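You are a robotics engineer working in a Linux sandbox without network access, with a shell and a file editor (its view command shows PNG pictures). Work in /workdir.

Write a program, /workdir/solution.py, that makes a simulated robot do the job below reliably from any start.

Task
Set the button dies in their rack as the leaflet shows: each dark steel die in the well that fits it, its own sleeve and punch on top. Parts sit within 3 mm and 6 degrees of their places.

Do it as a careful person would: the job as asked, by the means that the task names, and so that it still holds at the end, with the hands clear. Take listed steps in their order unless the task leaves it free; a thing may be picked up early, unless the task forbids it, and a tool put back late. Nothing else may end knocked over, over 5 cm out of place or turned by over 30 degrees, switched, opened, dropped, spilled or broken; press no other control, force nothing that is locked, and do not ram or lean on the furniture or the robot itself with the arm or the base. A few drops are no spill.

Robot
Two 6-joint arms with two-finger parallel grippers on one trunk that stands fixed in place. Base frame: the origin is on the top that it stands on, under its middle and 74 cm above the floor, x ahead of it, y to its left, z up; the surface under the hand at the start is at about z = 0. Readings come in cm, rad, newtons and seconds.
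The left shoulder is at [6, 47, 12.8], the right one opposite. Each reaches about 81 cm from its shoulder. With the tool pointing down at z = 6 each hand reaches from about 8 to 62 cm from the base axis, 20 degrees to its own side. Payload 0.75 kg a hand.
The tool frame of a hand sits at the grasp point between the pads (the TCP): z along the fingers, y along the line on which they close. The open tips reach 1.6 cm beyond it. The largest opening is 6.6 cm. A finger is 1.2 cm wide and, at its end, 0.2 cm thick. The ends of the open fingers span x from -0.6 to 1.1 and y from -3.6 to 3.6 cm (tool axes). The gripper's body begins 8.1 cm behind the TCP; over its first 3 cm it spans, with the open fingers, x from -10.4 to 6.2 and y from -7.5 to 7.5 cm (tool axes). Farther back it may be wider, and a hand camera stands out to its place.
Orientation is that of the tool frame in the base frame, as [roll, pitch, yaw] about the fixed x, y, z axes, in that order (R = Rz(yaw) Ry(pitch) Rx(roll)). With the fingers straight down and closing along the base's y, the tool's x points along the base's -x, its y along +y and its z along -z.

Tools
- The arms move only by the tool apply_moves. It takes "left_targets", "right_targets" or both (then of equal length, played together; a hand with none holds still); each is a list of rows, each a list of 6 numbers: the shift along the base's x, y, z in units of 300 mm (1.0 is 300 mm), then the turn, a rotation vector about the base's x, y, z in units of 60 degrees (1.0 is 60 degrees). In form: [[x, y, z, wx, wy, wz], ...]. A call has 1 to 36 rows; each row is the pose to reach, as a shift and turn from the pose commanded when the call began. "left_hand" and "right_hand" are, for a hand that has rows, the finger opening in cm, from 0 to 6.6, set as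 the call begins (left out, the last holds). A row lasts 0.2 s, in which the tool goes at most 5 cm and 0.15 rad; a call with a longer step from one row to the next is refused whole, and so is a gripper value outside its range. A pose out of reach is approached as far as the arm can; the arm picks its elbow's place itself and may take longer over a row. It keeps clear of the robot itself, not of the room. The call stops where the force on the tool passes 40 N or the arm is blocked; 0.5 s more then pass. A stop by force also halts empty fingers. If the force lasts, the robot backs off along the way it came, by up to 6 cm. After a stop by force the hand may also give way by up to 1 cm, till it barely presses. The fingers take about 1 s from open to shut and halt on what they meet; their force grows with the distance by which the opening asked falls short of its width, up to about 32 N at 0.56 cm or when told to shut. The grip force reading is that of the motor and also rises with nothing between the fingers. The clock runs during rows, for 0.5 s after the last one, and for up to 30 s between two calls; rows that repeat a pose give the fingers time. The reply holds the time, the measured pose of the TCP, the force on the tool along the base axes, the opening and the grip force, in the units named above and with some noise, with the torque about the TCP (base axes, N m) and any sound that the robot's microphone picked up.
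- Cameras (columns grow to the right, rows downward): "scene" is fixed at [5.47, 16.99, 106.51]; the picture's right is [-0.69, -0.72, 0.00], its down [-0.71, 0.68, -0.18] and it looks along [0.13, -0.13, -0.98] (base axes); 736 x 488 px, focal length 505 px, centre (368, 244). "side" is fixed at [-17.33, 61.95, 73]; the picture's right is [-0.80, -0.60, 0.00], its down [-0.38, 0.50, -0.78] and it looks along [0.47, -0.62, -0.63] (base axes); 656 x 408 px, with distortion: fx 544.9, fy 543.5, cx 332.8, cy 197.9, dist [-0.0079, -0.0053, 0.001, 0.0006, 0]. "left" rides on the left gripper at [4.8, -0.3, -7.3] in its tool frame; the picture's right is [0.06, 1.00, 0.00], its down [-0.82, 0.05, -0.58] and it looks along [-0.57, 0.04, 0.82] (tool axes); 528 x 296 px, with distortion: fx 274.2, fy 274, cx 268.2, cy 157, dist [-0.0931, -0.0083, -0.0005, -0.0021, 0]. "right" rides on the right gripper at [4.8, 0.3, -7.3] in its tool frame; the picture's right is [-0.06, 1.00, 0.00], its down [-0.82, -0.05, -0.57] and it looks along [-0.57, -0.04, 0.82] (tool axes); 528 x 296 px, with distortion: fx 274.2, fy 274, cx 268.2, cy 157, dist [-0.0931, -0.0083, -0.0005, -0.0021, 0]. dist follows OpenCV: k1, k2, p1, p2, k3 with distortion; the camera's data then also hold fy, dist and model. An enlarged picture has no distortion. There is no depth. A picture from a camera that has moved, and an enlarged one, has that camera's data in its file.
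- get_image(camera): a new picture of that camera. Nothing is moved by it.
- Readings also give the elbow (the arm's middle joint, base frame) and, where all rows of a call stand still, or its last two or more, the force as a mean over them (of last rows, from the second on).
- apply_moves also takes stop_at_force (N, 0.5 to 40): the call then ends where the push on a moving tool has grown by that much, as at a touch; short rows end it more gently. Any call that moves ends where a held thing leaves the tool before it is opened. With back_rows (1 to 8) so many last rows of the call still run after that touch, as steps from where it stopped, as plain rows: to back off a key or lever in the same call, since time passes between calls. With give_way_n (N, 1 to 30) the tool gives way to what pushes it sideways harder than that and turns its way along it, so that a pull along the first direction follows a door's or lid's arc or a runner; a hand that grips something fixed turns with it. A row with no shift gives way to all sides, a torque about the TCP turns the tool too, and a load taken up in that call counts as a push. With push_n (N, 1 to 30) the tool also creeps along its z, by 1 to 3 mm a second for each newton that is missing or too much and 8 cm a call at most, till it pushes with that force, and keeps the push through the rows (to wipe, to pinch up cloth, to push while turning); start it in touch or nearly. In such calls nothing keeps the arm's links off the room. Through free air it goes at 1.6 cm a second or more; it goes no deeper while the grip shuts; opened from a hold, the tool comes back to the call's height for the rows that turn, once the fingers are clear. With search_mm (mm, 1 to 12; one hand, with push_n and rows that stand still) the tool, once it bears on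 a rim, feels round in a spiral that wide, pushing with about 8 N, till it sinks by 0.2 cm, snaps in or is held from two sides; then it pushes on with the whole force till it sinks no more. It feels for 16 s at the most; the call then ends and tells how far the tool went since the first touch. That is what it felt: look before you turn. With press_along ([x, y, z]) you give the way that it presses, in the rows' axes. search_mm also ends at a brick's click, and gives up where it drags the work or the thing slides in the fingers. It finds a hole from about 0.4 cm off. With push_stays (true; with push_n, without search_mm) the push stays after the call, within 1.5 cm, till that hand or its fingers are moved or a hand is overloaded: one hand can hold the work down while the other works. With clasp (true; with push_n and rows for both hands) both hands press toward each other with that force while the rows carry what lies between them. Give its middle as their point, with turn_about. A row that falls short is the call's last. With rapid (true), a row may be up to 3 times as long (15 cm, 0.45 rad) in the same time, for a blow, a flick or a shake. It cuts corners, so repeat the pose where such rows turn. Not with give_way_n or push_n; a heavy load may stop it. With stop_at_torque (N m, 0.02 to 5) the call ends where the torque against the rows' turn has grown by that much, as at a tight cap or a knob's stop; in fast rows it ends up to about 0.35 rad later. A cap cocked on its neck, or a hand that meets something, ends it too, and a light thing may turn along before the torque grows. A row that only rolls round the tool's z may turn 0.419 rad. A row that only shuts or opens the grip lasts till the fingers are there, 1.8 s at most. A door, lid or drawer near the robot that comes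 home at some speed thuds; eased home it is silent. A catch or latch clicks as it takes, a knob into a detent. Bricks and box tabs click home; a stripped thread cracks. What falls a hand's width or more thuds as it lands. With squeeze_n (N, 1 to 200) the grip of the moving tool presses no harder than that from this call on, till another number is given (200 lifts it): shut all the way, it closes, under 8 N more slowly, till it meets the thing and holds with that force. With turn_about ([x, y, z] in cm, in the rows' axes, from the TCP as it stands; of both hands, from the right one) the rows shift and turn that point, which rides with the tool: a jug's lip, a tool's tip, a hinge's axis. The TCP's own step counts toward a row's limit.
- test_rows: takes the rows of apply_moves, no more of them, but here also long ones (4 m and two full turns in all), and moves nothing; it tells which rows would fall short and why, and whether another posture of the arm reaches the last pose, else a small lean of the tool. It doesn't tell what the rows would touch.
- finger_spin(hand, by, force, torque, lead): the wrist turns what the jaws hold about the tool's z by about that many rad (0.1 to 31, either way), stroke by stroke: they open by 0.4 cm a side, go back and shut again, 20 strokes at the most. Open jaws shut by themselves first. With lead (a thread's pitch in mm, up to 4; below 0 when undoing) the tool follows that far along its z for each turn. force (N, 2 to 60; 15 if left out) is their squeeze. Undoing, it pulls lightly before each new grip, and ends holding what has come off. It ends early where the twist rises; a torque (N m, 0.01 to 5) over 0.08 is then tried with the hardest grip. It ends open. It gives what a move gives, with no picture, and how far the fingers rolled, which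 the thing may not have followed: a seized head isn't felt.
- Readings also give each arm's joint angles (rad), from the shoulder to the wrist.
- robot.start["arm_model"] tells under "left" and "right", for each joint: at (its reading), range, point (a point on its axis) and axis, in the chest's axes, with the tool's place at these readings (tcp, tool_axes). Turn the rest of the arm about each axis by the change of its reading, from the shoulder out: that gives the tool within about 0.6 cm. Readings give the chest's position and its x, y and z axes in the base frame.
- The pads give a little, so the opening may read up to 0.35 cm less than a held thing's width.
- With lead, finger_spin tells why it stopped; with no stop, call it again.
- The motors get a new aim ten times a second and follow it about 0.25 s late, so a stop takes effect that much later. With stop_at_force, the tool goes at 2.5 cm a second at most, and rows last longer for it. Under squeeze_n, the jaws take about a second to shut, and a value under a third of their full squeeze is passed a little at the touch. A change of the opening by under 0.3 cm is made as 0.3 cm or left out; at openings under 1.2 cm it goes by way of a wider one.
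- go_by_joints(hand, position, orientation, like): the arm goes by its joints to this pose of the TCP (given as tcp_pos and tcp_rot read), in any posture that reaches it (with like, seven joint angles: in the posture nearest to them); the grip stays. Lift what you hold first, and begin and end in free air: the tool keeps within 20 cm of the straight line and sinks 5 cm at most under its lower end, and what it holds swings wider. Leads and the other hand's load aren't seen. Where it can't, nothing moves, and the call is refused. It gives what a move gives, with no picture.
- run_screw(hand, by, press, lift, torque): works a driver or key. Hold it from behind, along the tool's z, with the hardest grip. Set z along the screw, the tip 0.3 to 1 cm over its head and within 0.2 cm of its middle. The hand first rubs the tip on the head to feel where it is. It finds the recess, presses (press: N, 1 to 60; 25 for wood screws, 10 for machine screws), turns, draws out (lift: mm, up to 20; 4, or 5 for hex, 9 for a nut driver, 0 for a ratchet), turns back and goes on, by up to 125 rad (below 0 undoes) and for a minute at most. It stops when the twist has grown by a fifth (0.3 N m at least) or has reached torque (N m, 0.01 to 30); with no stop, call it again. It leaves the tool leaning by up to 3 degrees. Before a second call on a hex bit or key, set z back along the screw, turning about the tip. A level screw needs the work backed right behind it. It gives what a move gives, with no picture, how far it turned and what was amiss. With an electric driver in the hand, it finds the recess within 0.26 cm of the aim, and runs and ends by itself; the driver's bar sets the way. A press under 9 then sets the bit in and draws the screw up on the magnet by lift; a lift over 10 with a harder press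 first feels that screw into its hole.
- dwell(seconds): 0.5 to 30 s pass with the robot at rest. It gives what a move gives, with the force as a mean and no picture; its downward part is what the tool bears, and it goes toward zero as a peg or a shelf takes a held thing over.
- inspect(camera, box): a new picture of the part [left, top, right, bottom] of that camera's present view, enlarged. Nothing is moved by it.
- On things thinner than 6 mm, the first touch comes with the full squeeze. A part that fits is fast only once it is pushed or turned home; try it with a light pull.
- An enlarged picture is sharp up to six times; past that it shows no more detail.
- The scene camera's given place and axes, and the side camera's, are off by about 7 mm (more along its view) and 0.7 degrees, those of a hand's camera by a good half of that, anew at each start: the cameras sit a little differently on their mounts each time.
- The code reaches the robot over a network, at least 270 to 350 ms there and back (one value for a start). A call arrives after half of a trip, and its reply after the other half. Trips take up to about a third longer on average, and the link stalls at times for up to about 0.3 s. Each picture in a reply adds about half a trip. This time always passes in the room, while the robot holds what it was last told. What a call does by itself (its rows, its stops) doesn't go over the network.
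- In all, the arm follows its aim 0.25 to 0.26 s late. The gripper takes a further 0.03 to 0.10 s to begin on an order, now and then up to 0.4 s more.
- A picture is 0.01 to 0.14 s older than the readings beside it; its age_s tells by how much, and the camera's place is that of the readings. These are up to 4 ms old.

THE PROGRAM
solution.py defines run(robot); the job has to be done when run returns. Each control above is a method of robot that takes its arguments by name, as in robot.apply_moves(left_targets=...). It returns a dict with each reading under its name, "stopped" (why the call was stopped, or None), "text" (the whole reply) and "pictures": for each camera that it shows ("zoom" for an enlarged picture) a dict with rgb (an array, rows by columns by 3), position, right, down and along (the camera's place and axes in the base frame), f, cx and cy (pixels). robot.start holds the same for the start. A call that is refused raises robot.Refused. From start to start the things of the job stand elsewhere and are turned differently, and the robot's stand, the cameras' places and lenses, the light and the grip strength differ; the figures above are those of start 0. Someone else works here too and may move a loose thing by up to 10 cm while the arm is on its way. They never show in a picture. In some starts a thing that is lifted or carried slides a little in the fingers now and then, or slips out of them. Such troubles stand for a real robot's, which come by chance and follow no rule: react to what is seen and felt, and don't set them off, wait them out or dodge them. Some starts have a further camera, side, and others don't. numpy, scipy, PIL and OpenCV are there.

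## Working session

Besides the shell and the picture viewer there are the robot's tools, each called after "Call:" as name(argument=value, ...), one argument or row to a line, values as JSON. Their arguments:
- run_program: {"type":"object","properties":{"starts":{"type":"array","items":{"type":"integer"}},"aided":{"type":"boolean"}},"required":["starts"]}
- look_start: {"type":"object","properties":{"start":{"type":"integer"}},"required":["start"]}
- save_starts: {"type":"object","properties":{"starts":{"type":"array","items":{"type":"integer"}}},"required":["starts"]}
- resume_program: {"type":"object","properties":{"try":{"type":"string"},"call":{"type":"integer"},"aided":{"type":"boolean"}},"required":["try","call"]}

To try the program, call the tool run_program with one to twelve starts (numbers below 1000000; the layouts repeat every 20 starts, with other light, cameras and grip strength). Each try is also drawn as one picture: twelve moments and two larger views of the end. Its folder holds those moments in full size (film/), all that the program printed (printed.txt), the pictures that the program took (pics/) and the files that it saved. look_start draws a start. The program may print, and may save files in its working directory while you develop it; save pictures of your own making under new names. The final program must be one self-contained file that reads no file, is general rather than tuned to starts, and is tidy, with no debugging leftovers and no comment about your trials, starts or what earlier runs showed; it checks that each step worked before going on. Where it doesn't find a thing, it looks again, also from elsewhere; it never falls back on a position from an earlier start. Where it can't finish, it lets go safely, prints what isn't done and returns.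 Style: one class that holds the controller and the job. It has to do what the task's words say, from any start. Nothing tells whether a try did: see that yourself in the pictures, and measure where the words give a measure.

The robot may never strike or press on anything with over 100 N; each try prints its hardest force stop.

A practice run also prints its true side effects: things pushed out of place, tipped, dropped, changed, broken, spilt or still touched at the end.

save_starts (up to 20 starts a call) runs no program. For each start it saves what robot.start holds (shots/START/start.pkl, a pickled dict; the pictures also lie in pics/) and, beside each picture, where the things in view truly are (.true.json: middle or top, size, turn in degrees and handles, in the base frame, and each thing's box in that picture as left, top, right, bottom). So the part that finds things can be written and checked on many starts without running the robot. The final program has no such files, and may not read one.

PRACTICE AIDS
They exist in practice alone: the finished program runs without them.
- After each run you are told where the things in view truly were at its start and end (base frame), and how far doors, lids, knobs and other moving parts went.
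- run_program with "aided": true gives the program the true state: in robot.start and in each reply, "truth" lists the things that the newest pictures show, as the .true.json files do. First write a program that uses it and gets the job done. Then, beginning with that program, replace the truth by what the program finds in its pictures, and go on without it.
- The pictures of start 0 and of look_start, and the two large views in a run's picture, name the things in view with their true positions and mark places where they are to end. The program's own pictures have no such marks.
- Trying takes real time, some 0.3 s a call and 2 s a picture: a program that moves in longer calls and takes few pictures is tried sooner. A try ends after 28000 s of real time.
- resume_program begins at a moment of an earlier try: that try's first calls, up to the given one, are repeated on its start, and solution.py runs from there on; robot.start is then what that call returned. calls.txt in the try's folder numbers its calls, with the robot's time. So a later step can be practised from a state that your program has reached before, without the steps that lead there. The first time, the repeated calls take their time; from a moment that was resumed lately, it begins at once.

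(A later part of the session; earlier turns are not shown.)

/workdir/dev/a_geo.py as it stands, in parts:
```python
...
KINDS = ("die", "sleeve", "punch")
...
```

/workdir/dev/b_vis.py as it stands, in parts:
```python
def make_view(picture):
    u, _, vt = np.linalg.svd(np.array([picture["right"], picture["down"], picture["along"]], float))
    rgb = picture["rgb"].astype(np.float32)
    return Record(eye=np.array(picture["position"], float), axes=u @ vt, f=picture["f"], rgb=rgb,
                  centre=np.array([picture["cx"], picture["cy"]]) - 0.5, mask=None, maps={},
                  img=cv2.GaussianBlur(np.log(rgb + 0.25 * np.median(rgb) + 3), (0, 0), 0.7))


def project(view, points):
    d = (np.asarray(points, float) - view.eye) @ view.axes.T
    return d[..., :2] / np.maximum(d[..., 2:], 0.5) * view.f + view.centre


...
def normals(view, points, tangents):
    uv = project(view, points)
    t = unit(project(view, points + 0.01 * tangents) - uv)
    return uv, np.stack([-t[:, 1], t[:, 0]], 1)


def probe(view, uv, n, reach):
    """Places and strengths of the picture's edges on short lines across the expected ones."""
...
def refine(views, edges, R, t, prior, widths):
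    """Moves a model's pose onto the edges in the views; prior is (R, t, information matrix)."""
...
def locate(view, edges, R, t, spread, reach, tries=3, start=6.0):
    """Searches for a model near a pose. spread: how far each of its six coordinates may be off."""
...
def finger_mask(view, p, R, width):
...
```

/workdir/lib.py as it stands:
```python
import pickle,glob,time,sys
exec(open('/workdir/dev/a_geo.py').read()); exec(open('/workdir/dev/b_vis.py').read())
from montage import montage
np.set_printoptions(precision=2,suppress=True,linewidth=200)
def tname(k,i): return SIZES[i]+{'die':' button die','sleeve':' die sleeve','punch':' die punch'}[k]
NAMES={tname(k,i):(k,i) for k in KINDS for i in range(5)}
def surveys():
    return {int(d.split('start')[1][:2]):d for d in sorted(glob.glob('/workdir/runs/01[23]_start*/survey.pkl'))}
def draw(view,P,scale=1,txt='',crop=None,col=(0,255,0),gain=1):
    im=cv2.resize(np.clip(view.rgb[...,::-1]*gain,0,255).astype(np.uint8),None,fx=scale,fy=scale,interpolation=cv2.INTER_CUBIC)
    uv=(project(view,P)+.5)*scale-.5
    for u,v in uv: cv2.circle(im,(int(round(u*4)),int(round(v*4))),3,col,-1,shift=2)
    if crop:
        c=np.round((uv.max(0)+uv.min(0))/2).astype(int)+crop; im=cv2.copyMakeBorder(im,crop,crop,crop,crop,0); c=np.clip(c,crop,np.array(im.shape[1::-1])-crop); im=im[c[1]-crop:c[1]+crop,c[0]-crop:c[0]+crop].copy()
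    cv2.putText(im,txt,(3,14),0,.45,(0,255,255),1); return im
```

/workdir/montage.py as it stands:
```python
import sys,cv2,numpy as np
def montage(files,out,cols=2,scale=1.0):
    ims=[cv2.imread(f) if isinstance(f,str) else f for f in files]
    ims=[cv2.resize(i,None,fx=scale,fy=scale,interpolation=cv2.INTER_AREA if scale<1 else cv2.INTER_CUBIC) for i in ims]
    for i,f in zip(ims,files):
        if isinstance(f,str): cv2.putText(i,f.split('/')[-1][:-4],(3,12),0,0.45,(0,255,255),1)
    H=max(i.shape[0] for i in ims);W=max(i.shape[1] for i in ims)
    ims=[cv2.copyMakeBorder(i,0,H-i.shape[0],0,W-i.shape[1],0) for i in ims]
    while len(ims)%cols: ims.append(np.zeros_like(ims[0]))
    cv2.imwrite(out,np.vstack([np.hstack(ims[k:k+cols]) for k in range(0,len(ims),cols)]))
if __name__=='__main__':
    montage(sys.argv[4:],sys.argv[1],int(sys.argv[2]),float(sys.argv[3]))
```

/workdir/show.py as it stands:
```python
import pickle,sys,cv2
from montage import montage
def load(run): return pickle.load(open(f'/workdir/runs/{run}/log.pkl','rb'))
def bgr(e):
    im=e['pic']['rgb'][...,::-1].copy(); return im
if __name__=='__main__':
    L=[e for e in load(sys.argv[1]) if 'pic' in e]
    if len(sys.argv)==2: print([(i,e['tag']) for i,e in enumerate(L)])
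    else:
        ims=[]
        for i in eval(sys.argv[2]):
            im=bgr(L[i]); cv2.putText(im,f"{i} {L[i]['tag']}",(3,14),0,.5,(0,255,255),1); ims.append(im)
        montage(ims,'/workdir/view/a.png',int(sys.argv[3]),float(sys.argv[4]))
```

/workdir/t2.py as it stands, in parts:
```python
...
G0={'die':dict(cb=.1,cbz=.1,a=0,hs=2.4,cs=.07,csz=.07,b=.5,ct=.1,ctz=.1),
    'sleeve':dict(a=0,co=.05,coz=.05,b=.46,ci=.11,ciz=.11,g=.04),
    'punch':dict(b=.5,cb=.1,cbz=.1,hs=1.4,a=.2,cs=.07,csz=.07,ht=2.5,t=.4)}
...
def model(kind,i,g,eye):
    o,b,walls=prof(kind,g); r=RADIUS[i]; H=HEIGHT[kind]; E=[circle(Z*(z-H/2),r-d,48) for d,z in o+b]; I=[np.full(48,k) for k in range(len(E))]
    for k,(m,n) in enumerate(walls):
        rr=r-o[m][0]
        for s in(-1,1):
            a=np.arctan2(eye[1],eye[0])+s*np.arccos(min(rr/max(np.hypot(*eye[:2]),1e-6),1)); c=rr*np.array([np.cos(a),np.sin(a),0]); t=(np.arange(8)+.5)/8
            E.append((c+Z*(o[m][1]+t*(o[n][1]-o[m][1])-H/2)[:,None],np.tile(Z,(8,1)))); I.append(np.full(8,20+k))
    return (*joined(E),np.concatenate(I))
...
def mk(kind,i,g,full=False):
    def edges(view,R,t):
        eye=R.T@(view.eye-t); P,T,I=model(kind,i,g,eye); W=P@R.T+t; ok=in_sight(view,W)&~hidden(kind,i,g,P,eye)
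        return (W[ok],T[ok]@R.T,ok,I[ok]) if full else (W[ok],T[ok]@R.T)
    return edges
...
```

View /workdir/view/a.png

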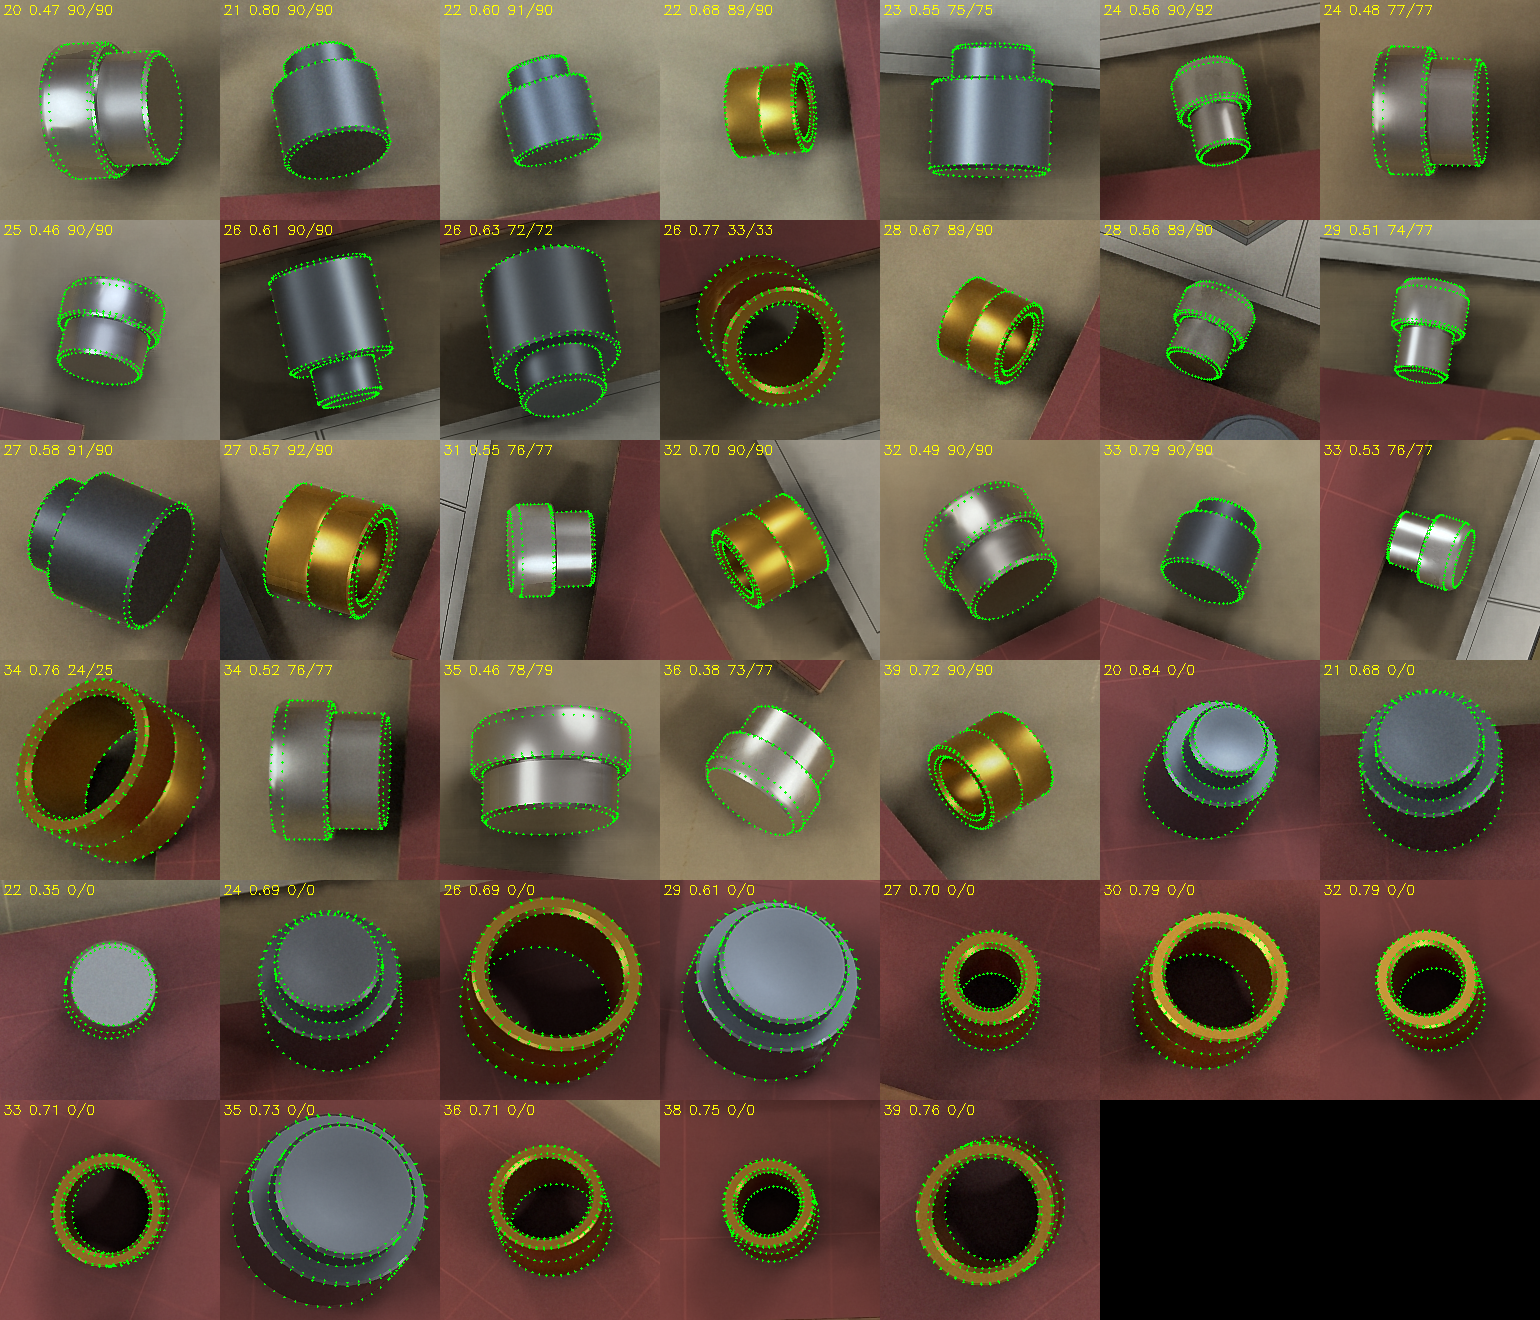

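```bash
cd /workdir && cat > t3.py <<'E'
from t2 import *
from show import load
def hview(e):
    v=make_view(e['pic']); v.eye=e['eye']; v.axes=e['axes']; v.mask=finger_mask(v,e['p'],e['R'],e['width']); return v
S=pickle.load(open('parts_scene.pkl','rb'))
for s in S: s['v']=make_view(s['pic']); s['prior']=(s['R'],s['t'],np.diag(np.r_[2,2,.8,[.15 if s['lying'] else .01]*3]**-2.))
for e in load('008_start0'):
    if e['tag'] in('above','around','shut','held','over','near'):
        k,i=e['part']; t=e['truth'][tname(k,i)]
        if t['tilt']>3: continue
        v=hview(e); c=np.array(t['centre']); sp=np.r_[.4,.4,.15,[.02]*3]; f=locate(v,mk(k,i,list(G0[k].values())),np.eye(3),c,sp,.6,3,4.5)
        S.append(dict(v=v,k=k,i=i,R=f.R,t=f.t,sc=f.score,st=e['tag'],lying=False,c=c,tilt=t['tilt'],hand=True,prior=(np.eye(3),c,np.diag(sp**-2))))
G={}
for k in KINDS:
    g0=np.array(list(G0[k].values()),float); g=g0.copy(); SS=[s for s in S if s['k']==k]
    for it,sig in enumerate((1.5,1.2,1,1,.8,.8,.8,.7,.7)):
        A=np.eye(len(g))*30; B=-A@(g-g0); res=[]
        for s in SS:
            v=s['v']; f=refine([v],mk(k,s['i'],g),s['R'],s['t'],s['prior'],(sig*1.3,sig)); s['R'],s['t'],s['sc']=f.R,f.t,f.score
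            P,T,ok,I=mk(k,s['i'],g,True)(v,f.R,f.t); eye=f.R.T@(v.eye-f.t); P0=model(k,s['i'],g,eye)[0]
            dP=np.array([(model(k,s['i'],g+.001*e,eye)[0]-P0)/.001 for e in np.eye(len(g))])
            uv,n=normals(v,P,T); off,st=probe(v,uv,n,6); W=st*np.exp(-.5*(off/sig)**2); tot=W.sum(1); r=(W*off).sum(1)/(tot+1e-9); w=tot/(tot+.15)*(3 if s['lying'] else 1)
            d=(P-v.eye)@v.axes.T; m=(n@v.axes[:2]-(n*d[:,:2]).sum(1,keepdims=True)/d[:,2:]*v.axes[2])*v.f/d[:,2:]
            J=np.hstack([m,np.cross(P-f.t,m)]); Jg=((dP[:,ok]@f.R.T)*m).sum(2).T; res.append((I,W.max(1),np.full(len(I),1 if s['lying'] else 2 if s['hand'] else 0)))
            Jg=Jg-J@np.linalg.solve(J.T@(J*w[:,None])+s['prior'][2]*3,J.T@(Jg*w[:,None])); A+=Jg.T@(Jg*w[:,None]); B+=Jg.T@(w*r)
        g=g+1.3*np.linalg.solve(A,B)
    print(k,np.mean([s['sc'] for s in SS]),{a:round(float(x),3) for a,x in zip(G0[k],g)}); G[k]=g
    I,W,C=[np.concatenate(x) for x in zip(*res)]
    for c in range(3): print('  ',['up','lying','hand'][c],[(int(i),round(float(W[(I==i)&(C==c)].mean()),2)) for i in np.unique(I[C==c])])
    print('  hand err',np.array([s['t']-s['c'] for s in SS if s['hand']]).mean(0),np.array([s['t']-s['c'] for s in SS if s['hand']]).std(0), 'scene dz',np.mean([s['t'][2]-s['c'][2] for s in SS if not s['hand']]))
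pickle.dump(G,open('G.pkl','wb'))
H=[s for s in S if s['hand']]
montage([draw(s['v'],mk(s['k'],s['i'],G[s['k']])(s['v'],s['R'],s['t'])[0],1.4,f"{s['st']} {s['sc']:.2f} {np.degrees(np.arccos(s['R'][2,2])):.1f}/{s['tilt']:.0f} {s['t']-s['c']}",190) for s in H[2::4]],'view/a.png',4,1)
E
python3 t3.py
```

```text
die 0.7168547331505674 {'cb': 0.095, 'cbz': 0.102, 'a': 0.018, 'hs': 2.406, 'cs': 0.054, 'csz': 0.078, 'b': 0.509, 'ct': 0.099, 'ctz': 0.111}
   up [(1, 0.64), (2, 0.7), (3, 0.64), (4, 0.81), (5, 0.78), (6, 0.8), (20, 0.53), (21, 0.65)]
   lying [(0, 0.69), (1, 0.68), (2, 0.65), (3, 0.62), (4, 0.6), (5, 0.69), (6, 0.63), (20, 0.69), (21, 0.7)]
   hand [(1, 0.69), (2, 0.76), (3, 0.74), (4, 0.62), (5, 0.8), (6, 0.76), (20, 0.57), (21, 0.73)]
  hand err [-0.    0.   -0.02] [0.05 0.11 0.07] scene dz 0.4436751398145532
sleeve 0.7513449635406575 {'a': 0.021, 'co': 0.05, 'coz': 0.072, 'b': 0.479, 'ci': 0.121, 'ciz': 0.129, 'g': 0.015}
   up [(0, 0.7), (1, 0.79), (2, 0.63), (3, 0.75), (4, 0.66), (6, 0.81), (7, 0.87), (8, 0.8), (20, 0.59)]
   lying [(0, 0.72), (1, 0.68), (2, 0.53), (3, 0.69), (4, 0.7), (5, 0.74), (6, 0.78), (7, 0.79), (8, 0.68), (20, 0.71)]
   hand [(1, 0.75), (2, 0.69), (3, 0.79), (4, 0.75), (6, 0.92), (7, 0.89), (8, 0.73), (20, 0.66)]
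  hand err [ 0.03  0.11 -0.02] [0.08 0.06 0.07] scene dz 0.5822608545944705
punch 0.5884375670087727 {'b': 0.504, 'cb': 0.108, 'cbz': 0.094, 'hs': 1.342, 'a': 0.2, 'cs': 0.005, 'csz': 0.015, 'ht': 2.519, 't': 0.349}
   up [(1, 0.55), (3, 0.51), (4, 0.5), (5, 0.43), (6, 0.9), (21, 0.58)]
   lying [(0, 0.59), (1, 0.68), (2, 0.31), (3, 0.52), (4, 0.63), (5, 0.15), (6, 0.66), (20, 0.7), (21, 0.62)]
   hand [(1, 0.7), (3, 0.56), (4, 0.56), (5, 0.33), (6, 0.8), (21, 0.48)]
  hand err [-0.01 -0.06 -0.08] [0.03 0.03 0.09] scene dz 0.03888507776137122
```

View /workdir/view/a.png

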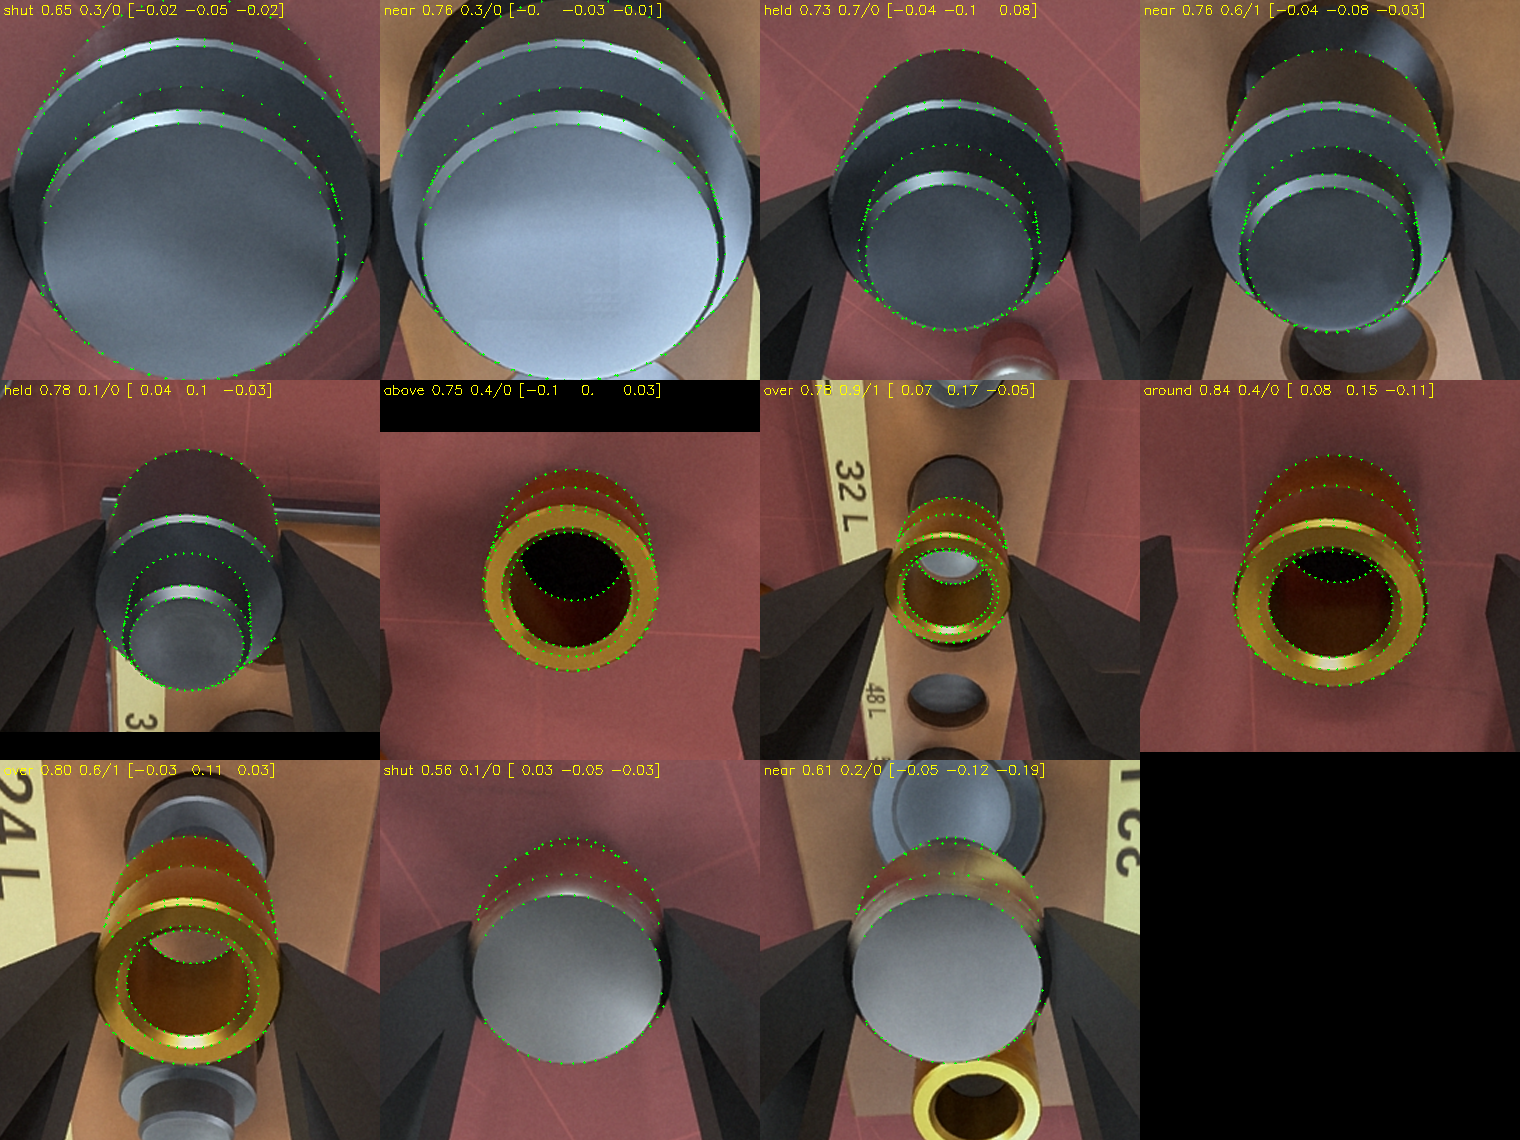

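```bash
cd /workdir && cat > t4.py <<'E'
from lib import *
ims=[]
for st,d in surveys().items():
    D=pickle.load(open(d,'rb')); T=D['tiles']
    im=np.hstack([np.vstack([T[0]['rgb'],T[1]['rgb']]),np.vstack([T[2]['rgb'],T[3]['rgb']])])
    if st in(20,21): print(D['plain']['rgb'].shape,[(t['rgb'].shape,round(t['f'],1),t['cx'],t['cy'],t['along']) for t in T])
    # ortho
    xs=np.arange(65,0,-1/4.); ys=np.arange(60,-60,-1/4.); P=np.stack([*np.meshgrid(xs,ys,indexing='ij'),np.full((len(xs),len(ys)),2.)],-1); o=np.zeros(P.shape,np.float32)
    for t in T:
        v=make_view(t); uv=project(v,P).astype(np.float32); w=cv2.remap(v.rgb,uv,None,cv2.INTER_LINEAR,borderMode=cv2.BORDER_REPLICATE); ok=((uv>-1)&(uv<v.rgb.shape[1::-1])).all(-1); o[ok]=w[ok]
    o=o[...,::-1].astype(np.uint8).copy(); cv2.putText(o,f"{st} {v.eye.round()}",(3,14),0,.45,(0,255,255),1); ims.append(o)
montage(ims,'view/a.png',4,.85)
E
python3 t4.py
```

```text
(488, 736, 3) [((488, 736, 3), 1340.8, 736.0, 488.0, array([ 0.29, -0.04, -0.96])), ((488, 736, 3), 1340.8, 736.0, 0.0, array([ 0.29, -0.04, -0.96])), ((488, 736, 3), 1340.8, 0.0, 488.0, array([ 0.29, -0.04, -0.96])), ((488, 736, 3), 1340.8, 0.0, 0.0, array([ 0.29, -0.04, -0.96]))]
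(488, 736, 3) [((488, 736, 3), 1277.2, 736.0, 488.0, array([ 0.35, -0.02, -0.94])), ((488, 736, 3), 1277.2, 736.0, 0.0, array([ 0.35, -0.02, -0.94])), ((488, 736, 3), 1277.2, 0.0, 488.0, array([ 0.35, -0.02, -0.94])), ((488, 736, 3), 1277.2, 0.0, 0.0, array([ 0.35, -0.02, -0.94]))]
```

View /workdir/view/a.png

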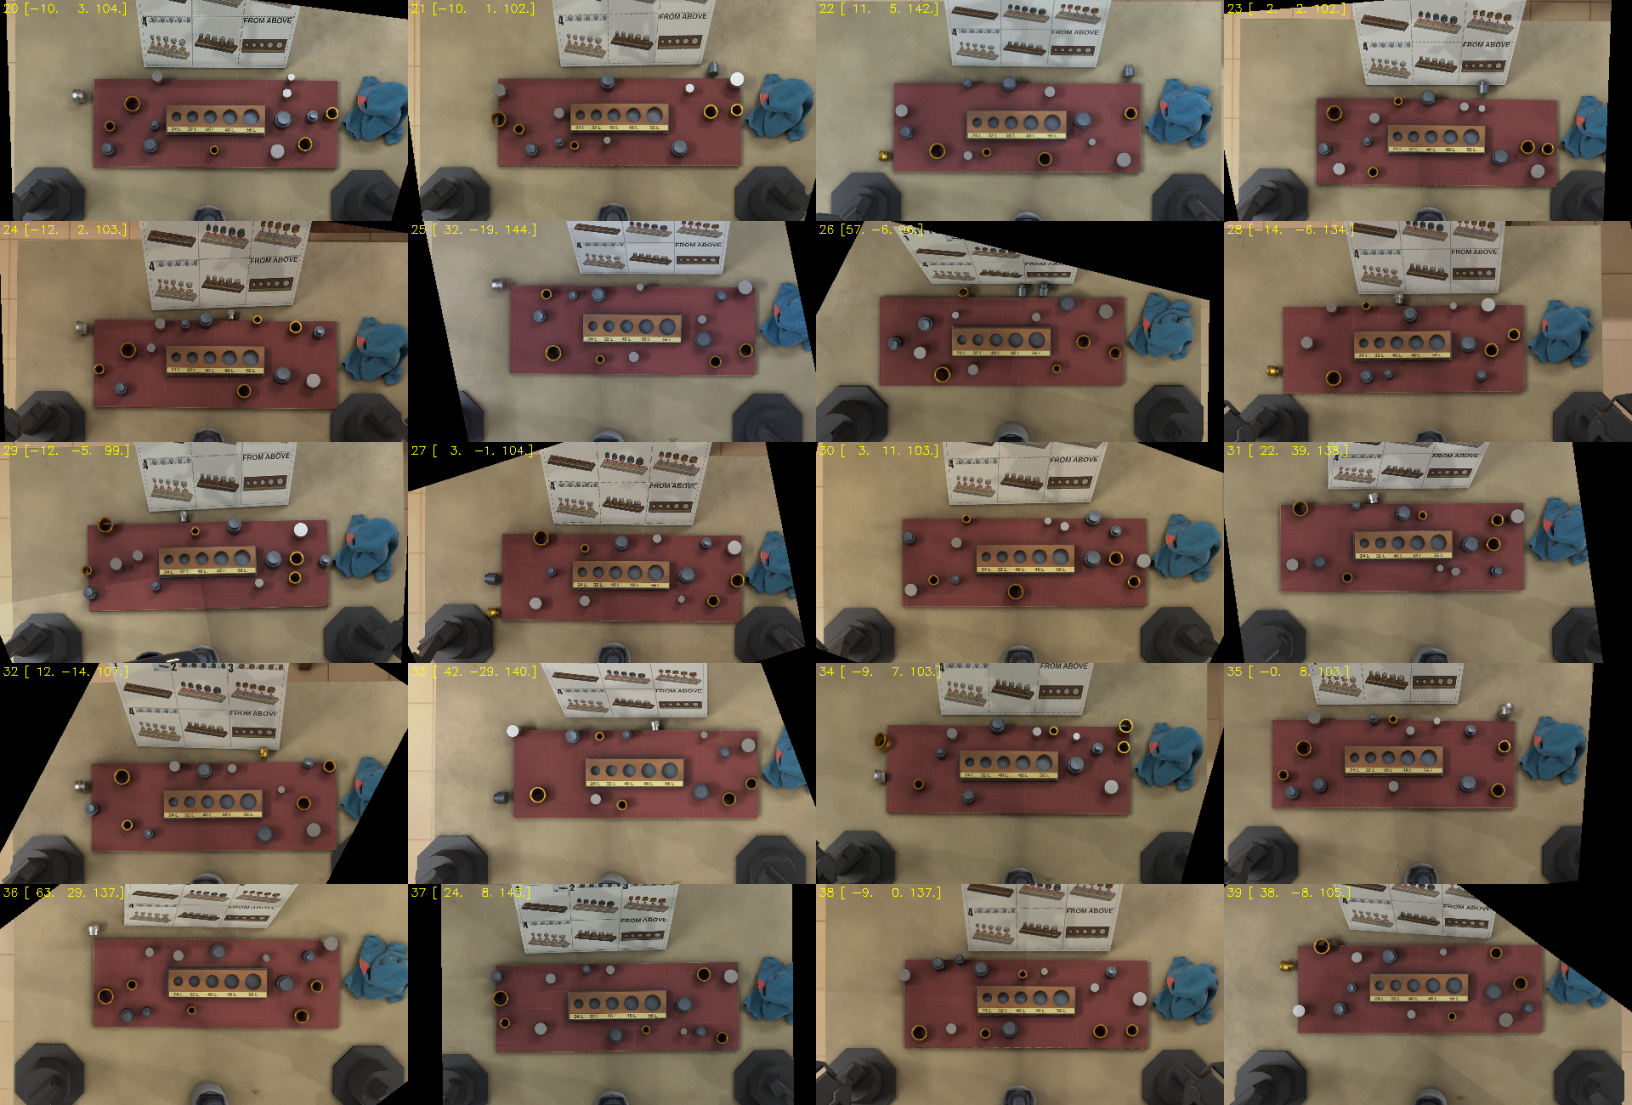

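```bash
cd /workdir && python3 - <<'E'
import pickle,numpy as np
s=pickle.load(open('shots/0/start.pkl','rb'))
for j in s['arm_model']['left']['joints'] if 'joints' in s['arm_model']['left'] else s['arm_model']['left']: print(j)
print([j['range'] for j in s['arm_model']['right']['joints']])
print(s.keys())
for st in (20,23,29):
    D=pickle.load(open(f'runs/012_start{st}/survey.pkl','rb'))
    for n in D['truth']:
        if any(k in n for k in('rack','leaf','shirt')): print(st,{k:v for k,v in D['truth'][n].items() if k not in('box',)})
E
```

```text
at
range
point
axis
slides
tcp
tool_axesTraceback (most recent call last):
  File "<stdin>", line 4, in <module>
KeyError: 'joints'
```

```bash
cd /workdir && python3 - <<'E'
import pickle,numpy as np
s=pickle.load(open('shots/0/start.pkl','rb'))
for h in('left','right'): print(s['arm_model'][h]['range'], s['arm_model'][h]['at'])
print(s.keys())
for st in (20,23,29):
    D=pickle.load(open(f'runs/012_start{st}/survey.pkl','rb'))
    for n in D['truth']:
        if any(k in n for k in('rack','leaf','shirt')): print(st,{k:v for k,v in D['truth'][n].items() if k not in('box',)})
E
cat kin.py | head -30
```

```text
[[-3.05433, 3.05433], [-1.81514, 1.22173], [0.0, 0.0], [0.03491, 3.10669], [-3.05433, 3.05433], [-1.8326, 2.19911], [-3.05433, 3.05433]] [0.90862, 0.29653, 0.0, 1.17513, 0.00017, 1.68669, 0.90338]
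[[-3.05433, 3.05433], [-1.81514, 1.22173], [0.0, 0.0], [0.03491, 3.10669], [-3.05433, 3.05433], [-1.8326, 2.19911], [-3.05433, 3.05433]] [0.89692, 0.25412, 0.0, 1.09607, -0.00035, 1.80537, 0.89274]
dict_keys(['stopped', 'text', 'time_s', 'left_tcp_pos', 'left_tcp_rot', 'left_force', 'left_ft_torque', 'left_width', 'left_grip_force', 'left_joint angles', 'left_elbow', 'right_tcp_pos', 'right_tcp_rot', 'right_force', 'right_ft_torque', 'right_width', 'right_grip_force', 'right_joint angles', 'right_elbow', 'chest position', 'chest axes', 'pictures', 'arm_model'])
20 {'name': 'die rack', 'centre': [30.0, -2.0, 2.3], 'size': [29.0, 8.6, 2.2], 'yaw': -90.0, 'tilt': 0, 'foot_top_z': [1.2, 3.4]}
20 {'name': 'small t-shirt', 'centre': [33.8, -50.0, 3.2], 'corners': [[40.3, -58.3, 1.3], [43.9, -45.9, 0.2], [29.6, -39.6, 1.1], [24.6, -56.0, 0.5]], 'top_z': 10.8, 'own_corners': [[24.0, -52.9, 0.6], [32.9, -54.2, 0.2], [40.9, -57.2, 0.3], [30.3, -40.6, 0.1]], 'lies_open': 0.23, 'neck': [43.7, -46.5, 1.0]}
23 {'name': 'die rack', 'centre': [25.0, -2.0, 2.3], 'size': [29.0, 8.6, 2.2], 'yaw': -90.0, 'tilt': 0, 'foot_top_z': [1.2, 3.4]}
23 {'name': 'small t-shirt', 'centre': [28.8, -50.0, 3.2], 'corners': [[35.3, -58.3, 1.3], [38.9, -45.9, 0.2], [24.6, -39.6, 1.1], [19.6, -56.0, 0.5]], 'top_z': 10.8, 'own_corners': [[19.0, -52.9, 0.6], [27.9, -54.2, 0.2], [35.9, -57.2, 0.3], [25.3, -40.6, 0.1]], 'lies_open': 0.23, 'neck': [38.7, -46.5, 1.0]}
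29 {'name': 'die rack', 'centre': [30.0, -2.0, 2.3], 'size': [29.0, 8.6, 2.2], 'yaw': -90.0, 'tilt': 0, 'foot_top_z': [1.2, 3.4]}
29 {'name': 'small t-shirt', 'centre': [33.8, -50.0, 3.2], 'corners': [[40.3, -58.3, 1.3], [43.9, -45.9, 0.2], [29.7, -39.6, 1.1], [24.6, -56.0, 0.5]], 'top_z': 10.8, 'own_corners': [[24.1, -52.9, 0.6], [32.9, -54.2, 0.2], [40.9, -57.2, 0.3], [30.3, -40.6, 0.1]], 'lies_open': 0.23, 'neck': [43.8, -46.5, 1.0]}
import numpy as np
from scipy.spatial.transform import Rotation as Rot
L1=np.hypot(30,5.955); A1=np.arctan2(5.955,30); L2=30.0; L3=19.97
def Rz(a): c,s=np.cos(a),np.sin(a); return np.array([[c,-s,0],[s,c,0],[0,0,1.]])
def Ry(a): c,s=np.cos(a),np.sin(a); return np.array([[c,0,s],[0,1,0],[-s,0,c]])
def fk(h,q):
    sg=1 if h=='left' else -1
    q0,q1,q3,q4,q5,q6=q
    R=Rz(-sg*q0); p=np.array([6,47*sg,12.8])
    e=p+R@Ry(q1+A1)@[0,0,L1]
    R=R@Ry(q1+q3); w=e+R@[0,0,L2]
    R=R@Rz(-sg*q4)@Ry(q5)@Rz(-sg*q6)
    return w+R@[0,0,L3],R
def ik(h,p,R):
    sg=1 if h=='left' else -1
    w=p-R[:,2]*L3-np.array([6,47*sg,12.8])
    az=np.arctan2(w[1],w[0]); r=np.hypot(w[0],w[1]); d=np.hypot(r,w[2])
    c=(d*d-L1*L1-L2*L2)/(2*L1*L2)
    b=np.arccos(np.clip(c,-1,1))
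    up=np.arctan2(r,w[2])-np.arctan2(L2*np.sin(b),L1+L2*np.cos(b))
    q1=up-A1; q3=b+A1
    M=(Rz(az)@Ry(q1+q3)).T@R
    q5=np.arccos(M[2,2]); a=np.arctan2(M[1,2],M[0,2]); g=np.arctan2(M[2,1],-M[2,0])
    return np.array([-sg*az,q1,q3,-sg*a,q5,-sg*g])
def Q(r,h): return np.array(r[h+'_joint angles'])[[0,1,3,4,5,6]]
def P(r,h): return np.array(r[h+'_tcp_pos'],float),Rot.from_euler('xyz',r[h+'_tcp_rot']).as_matrix()
```

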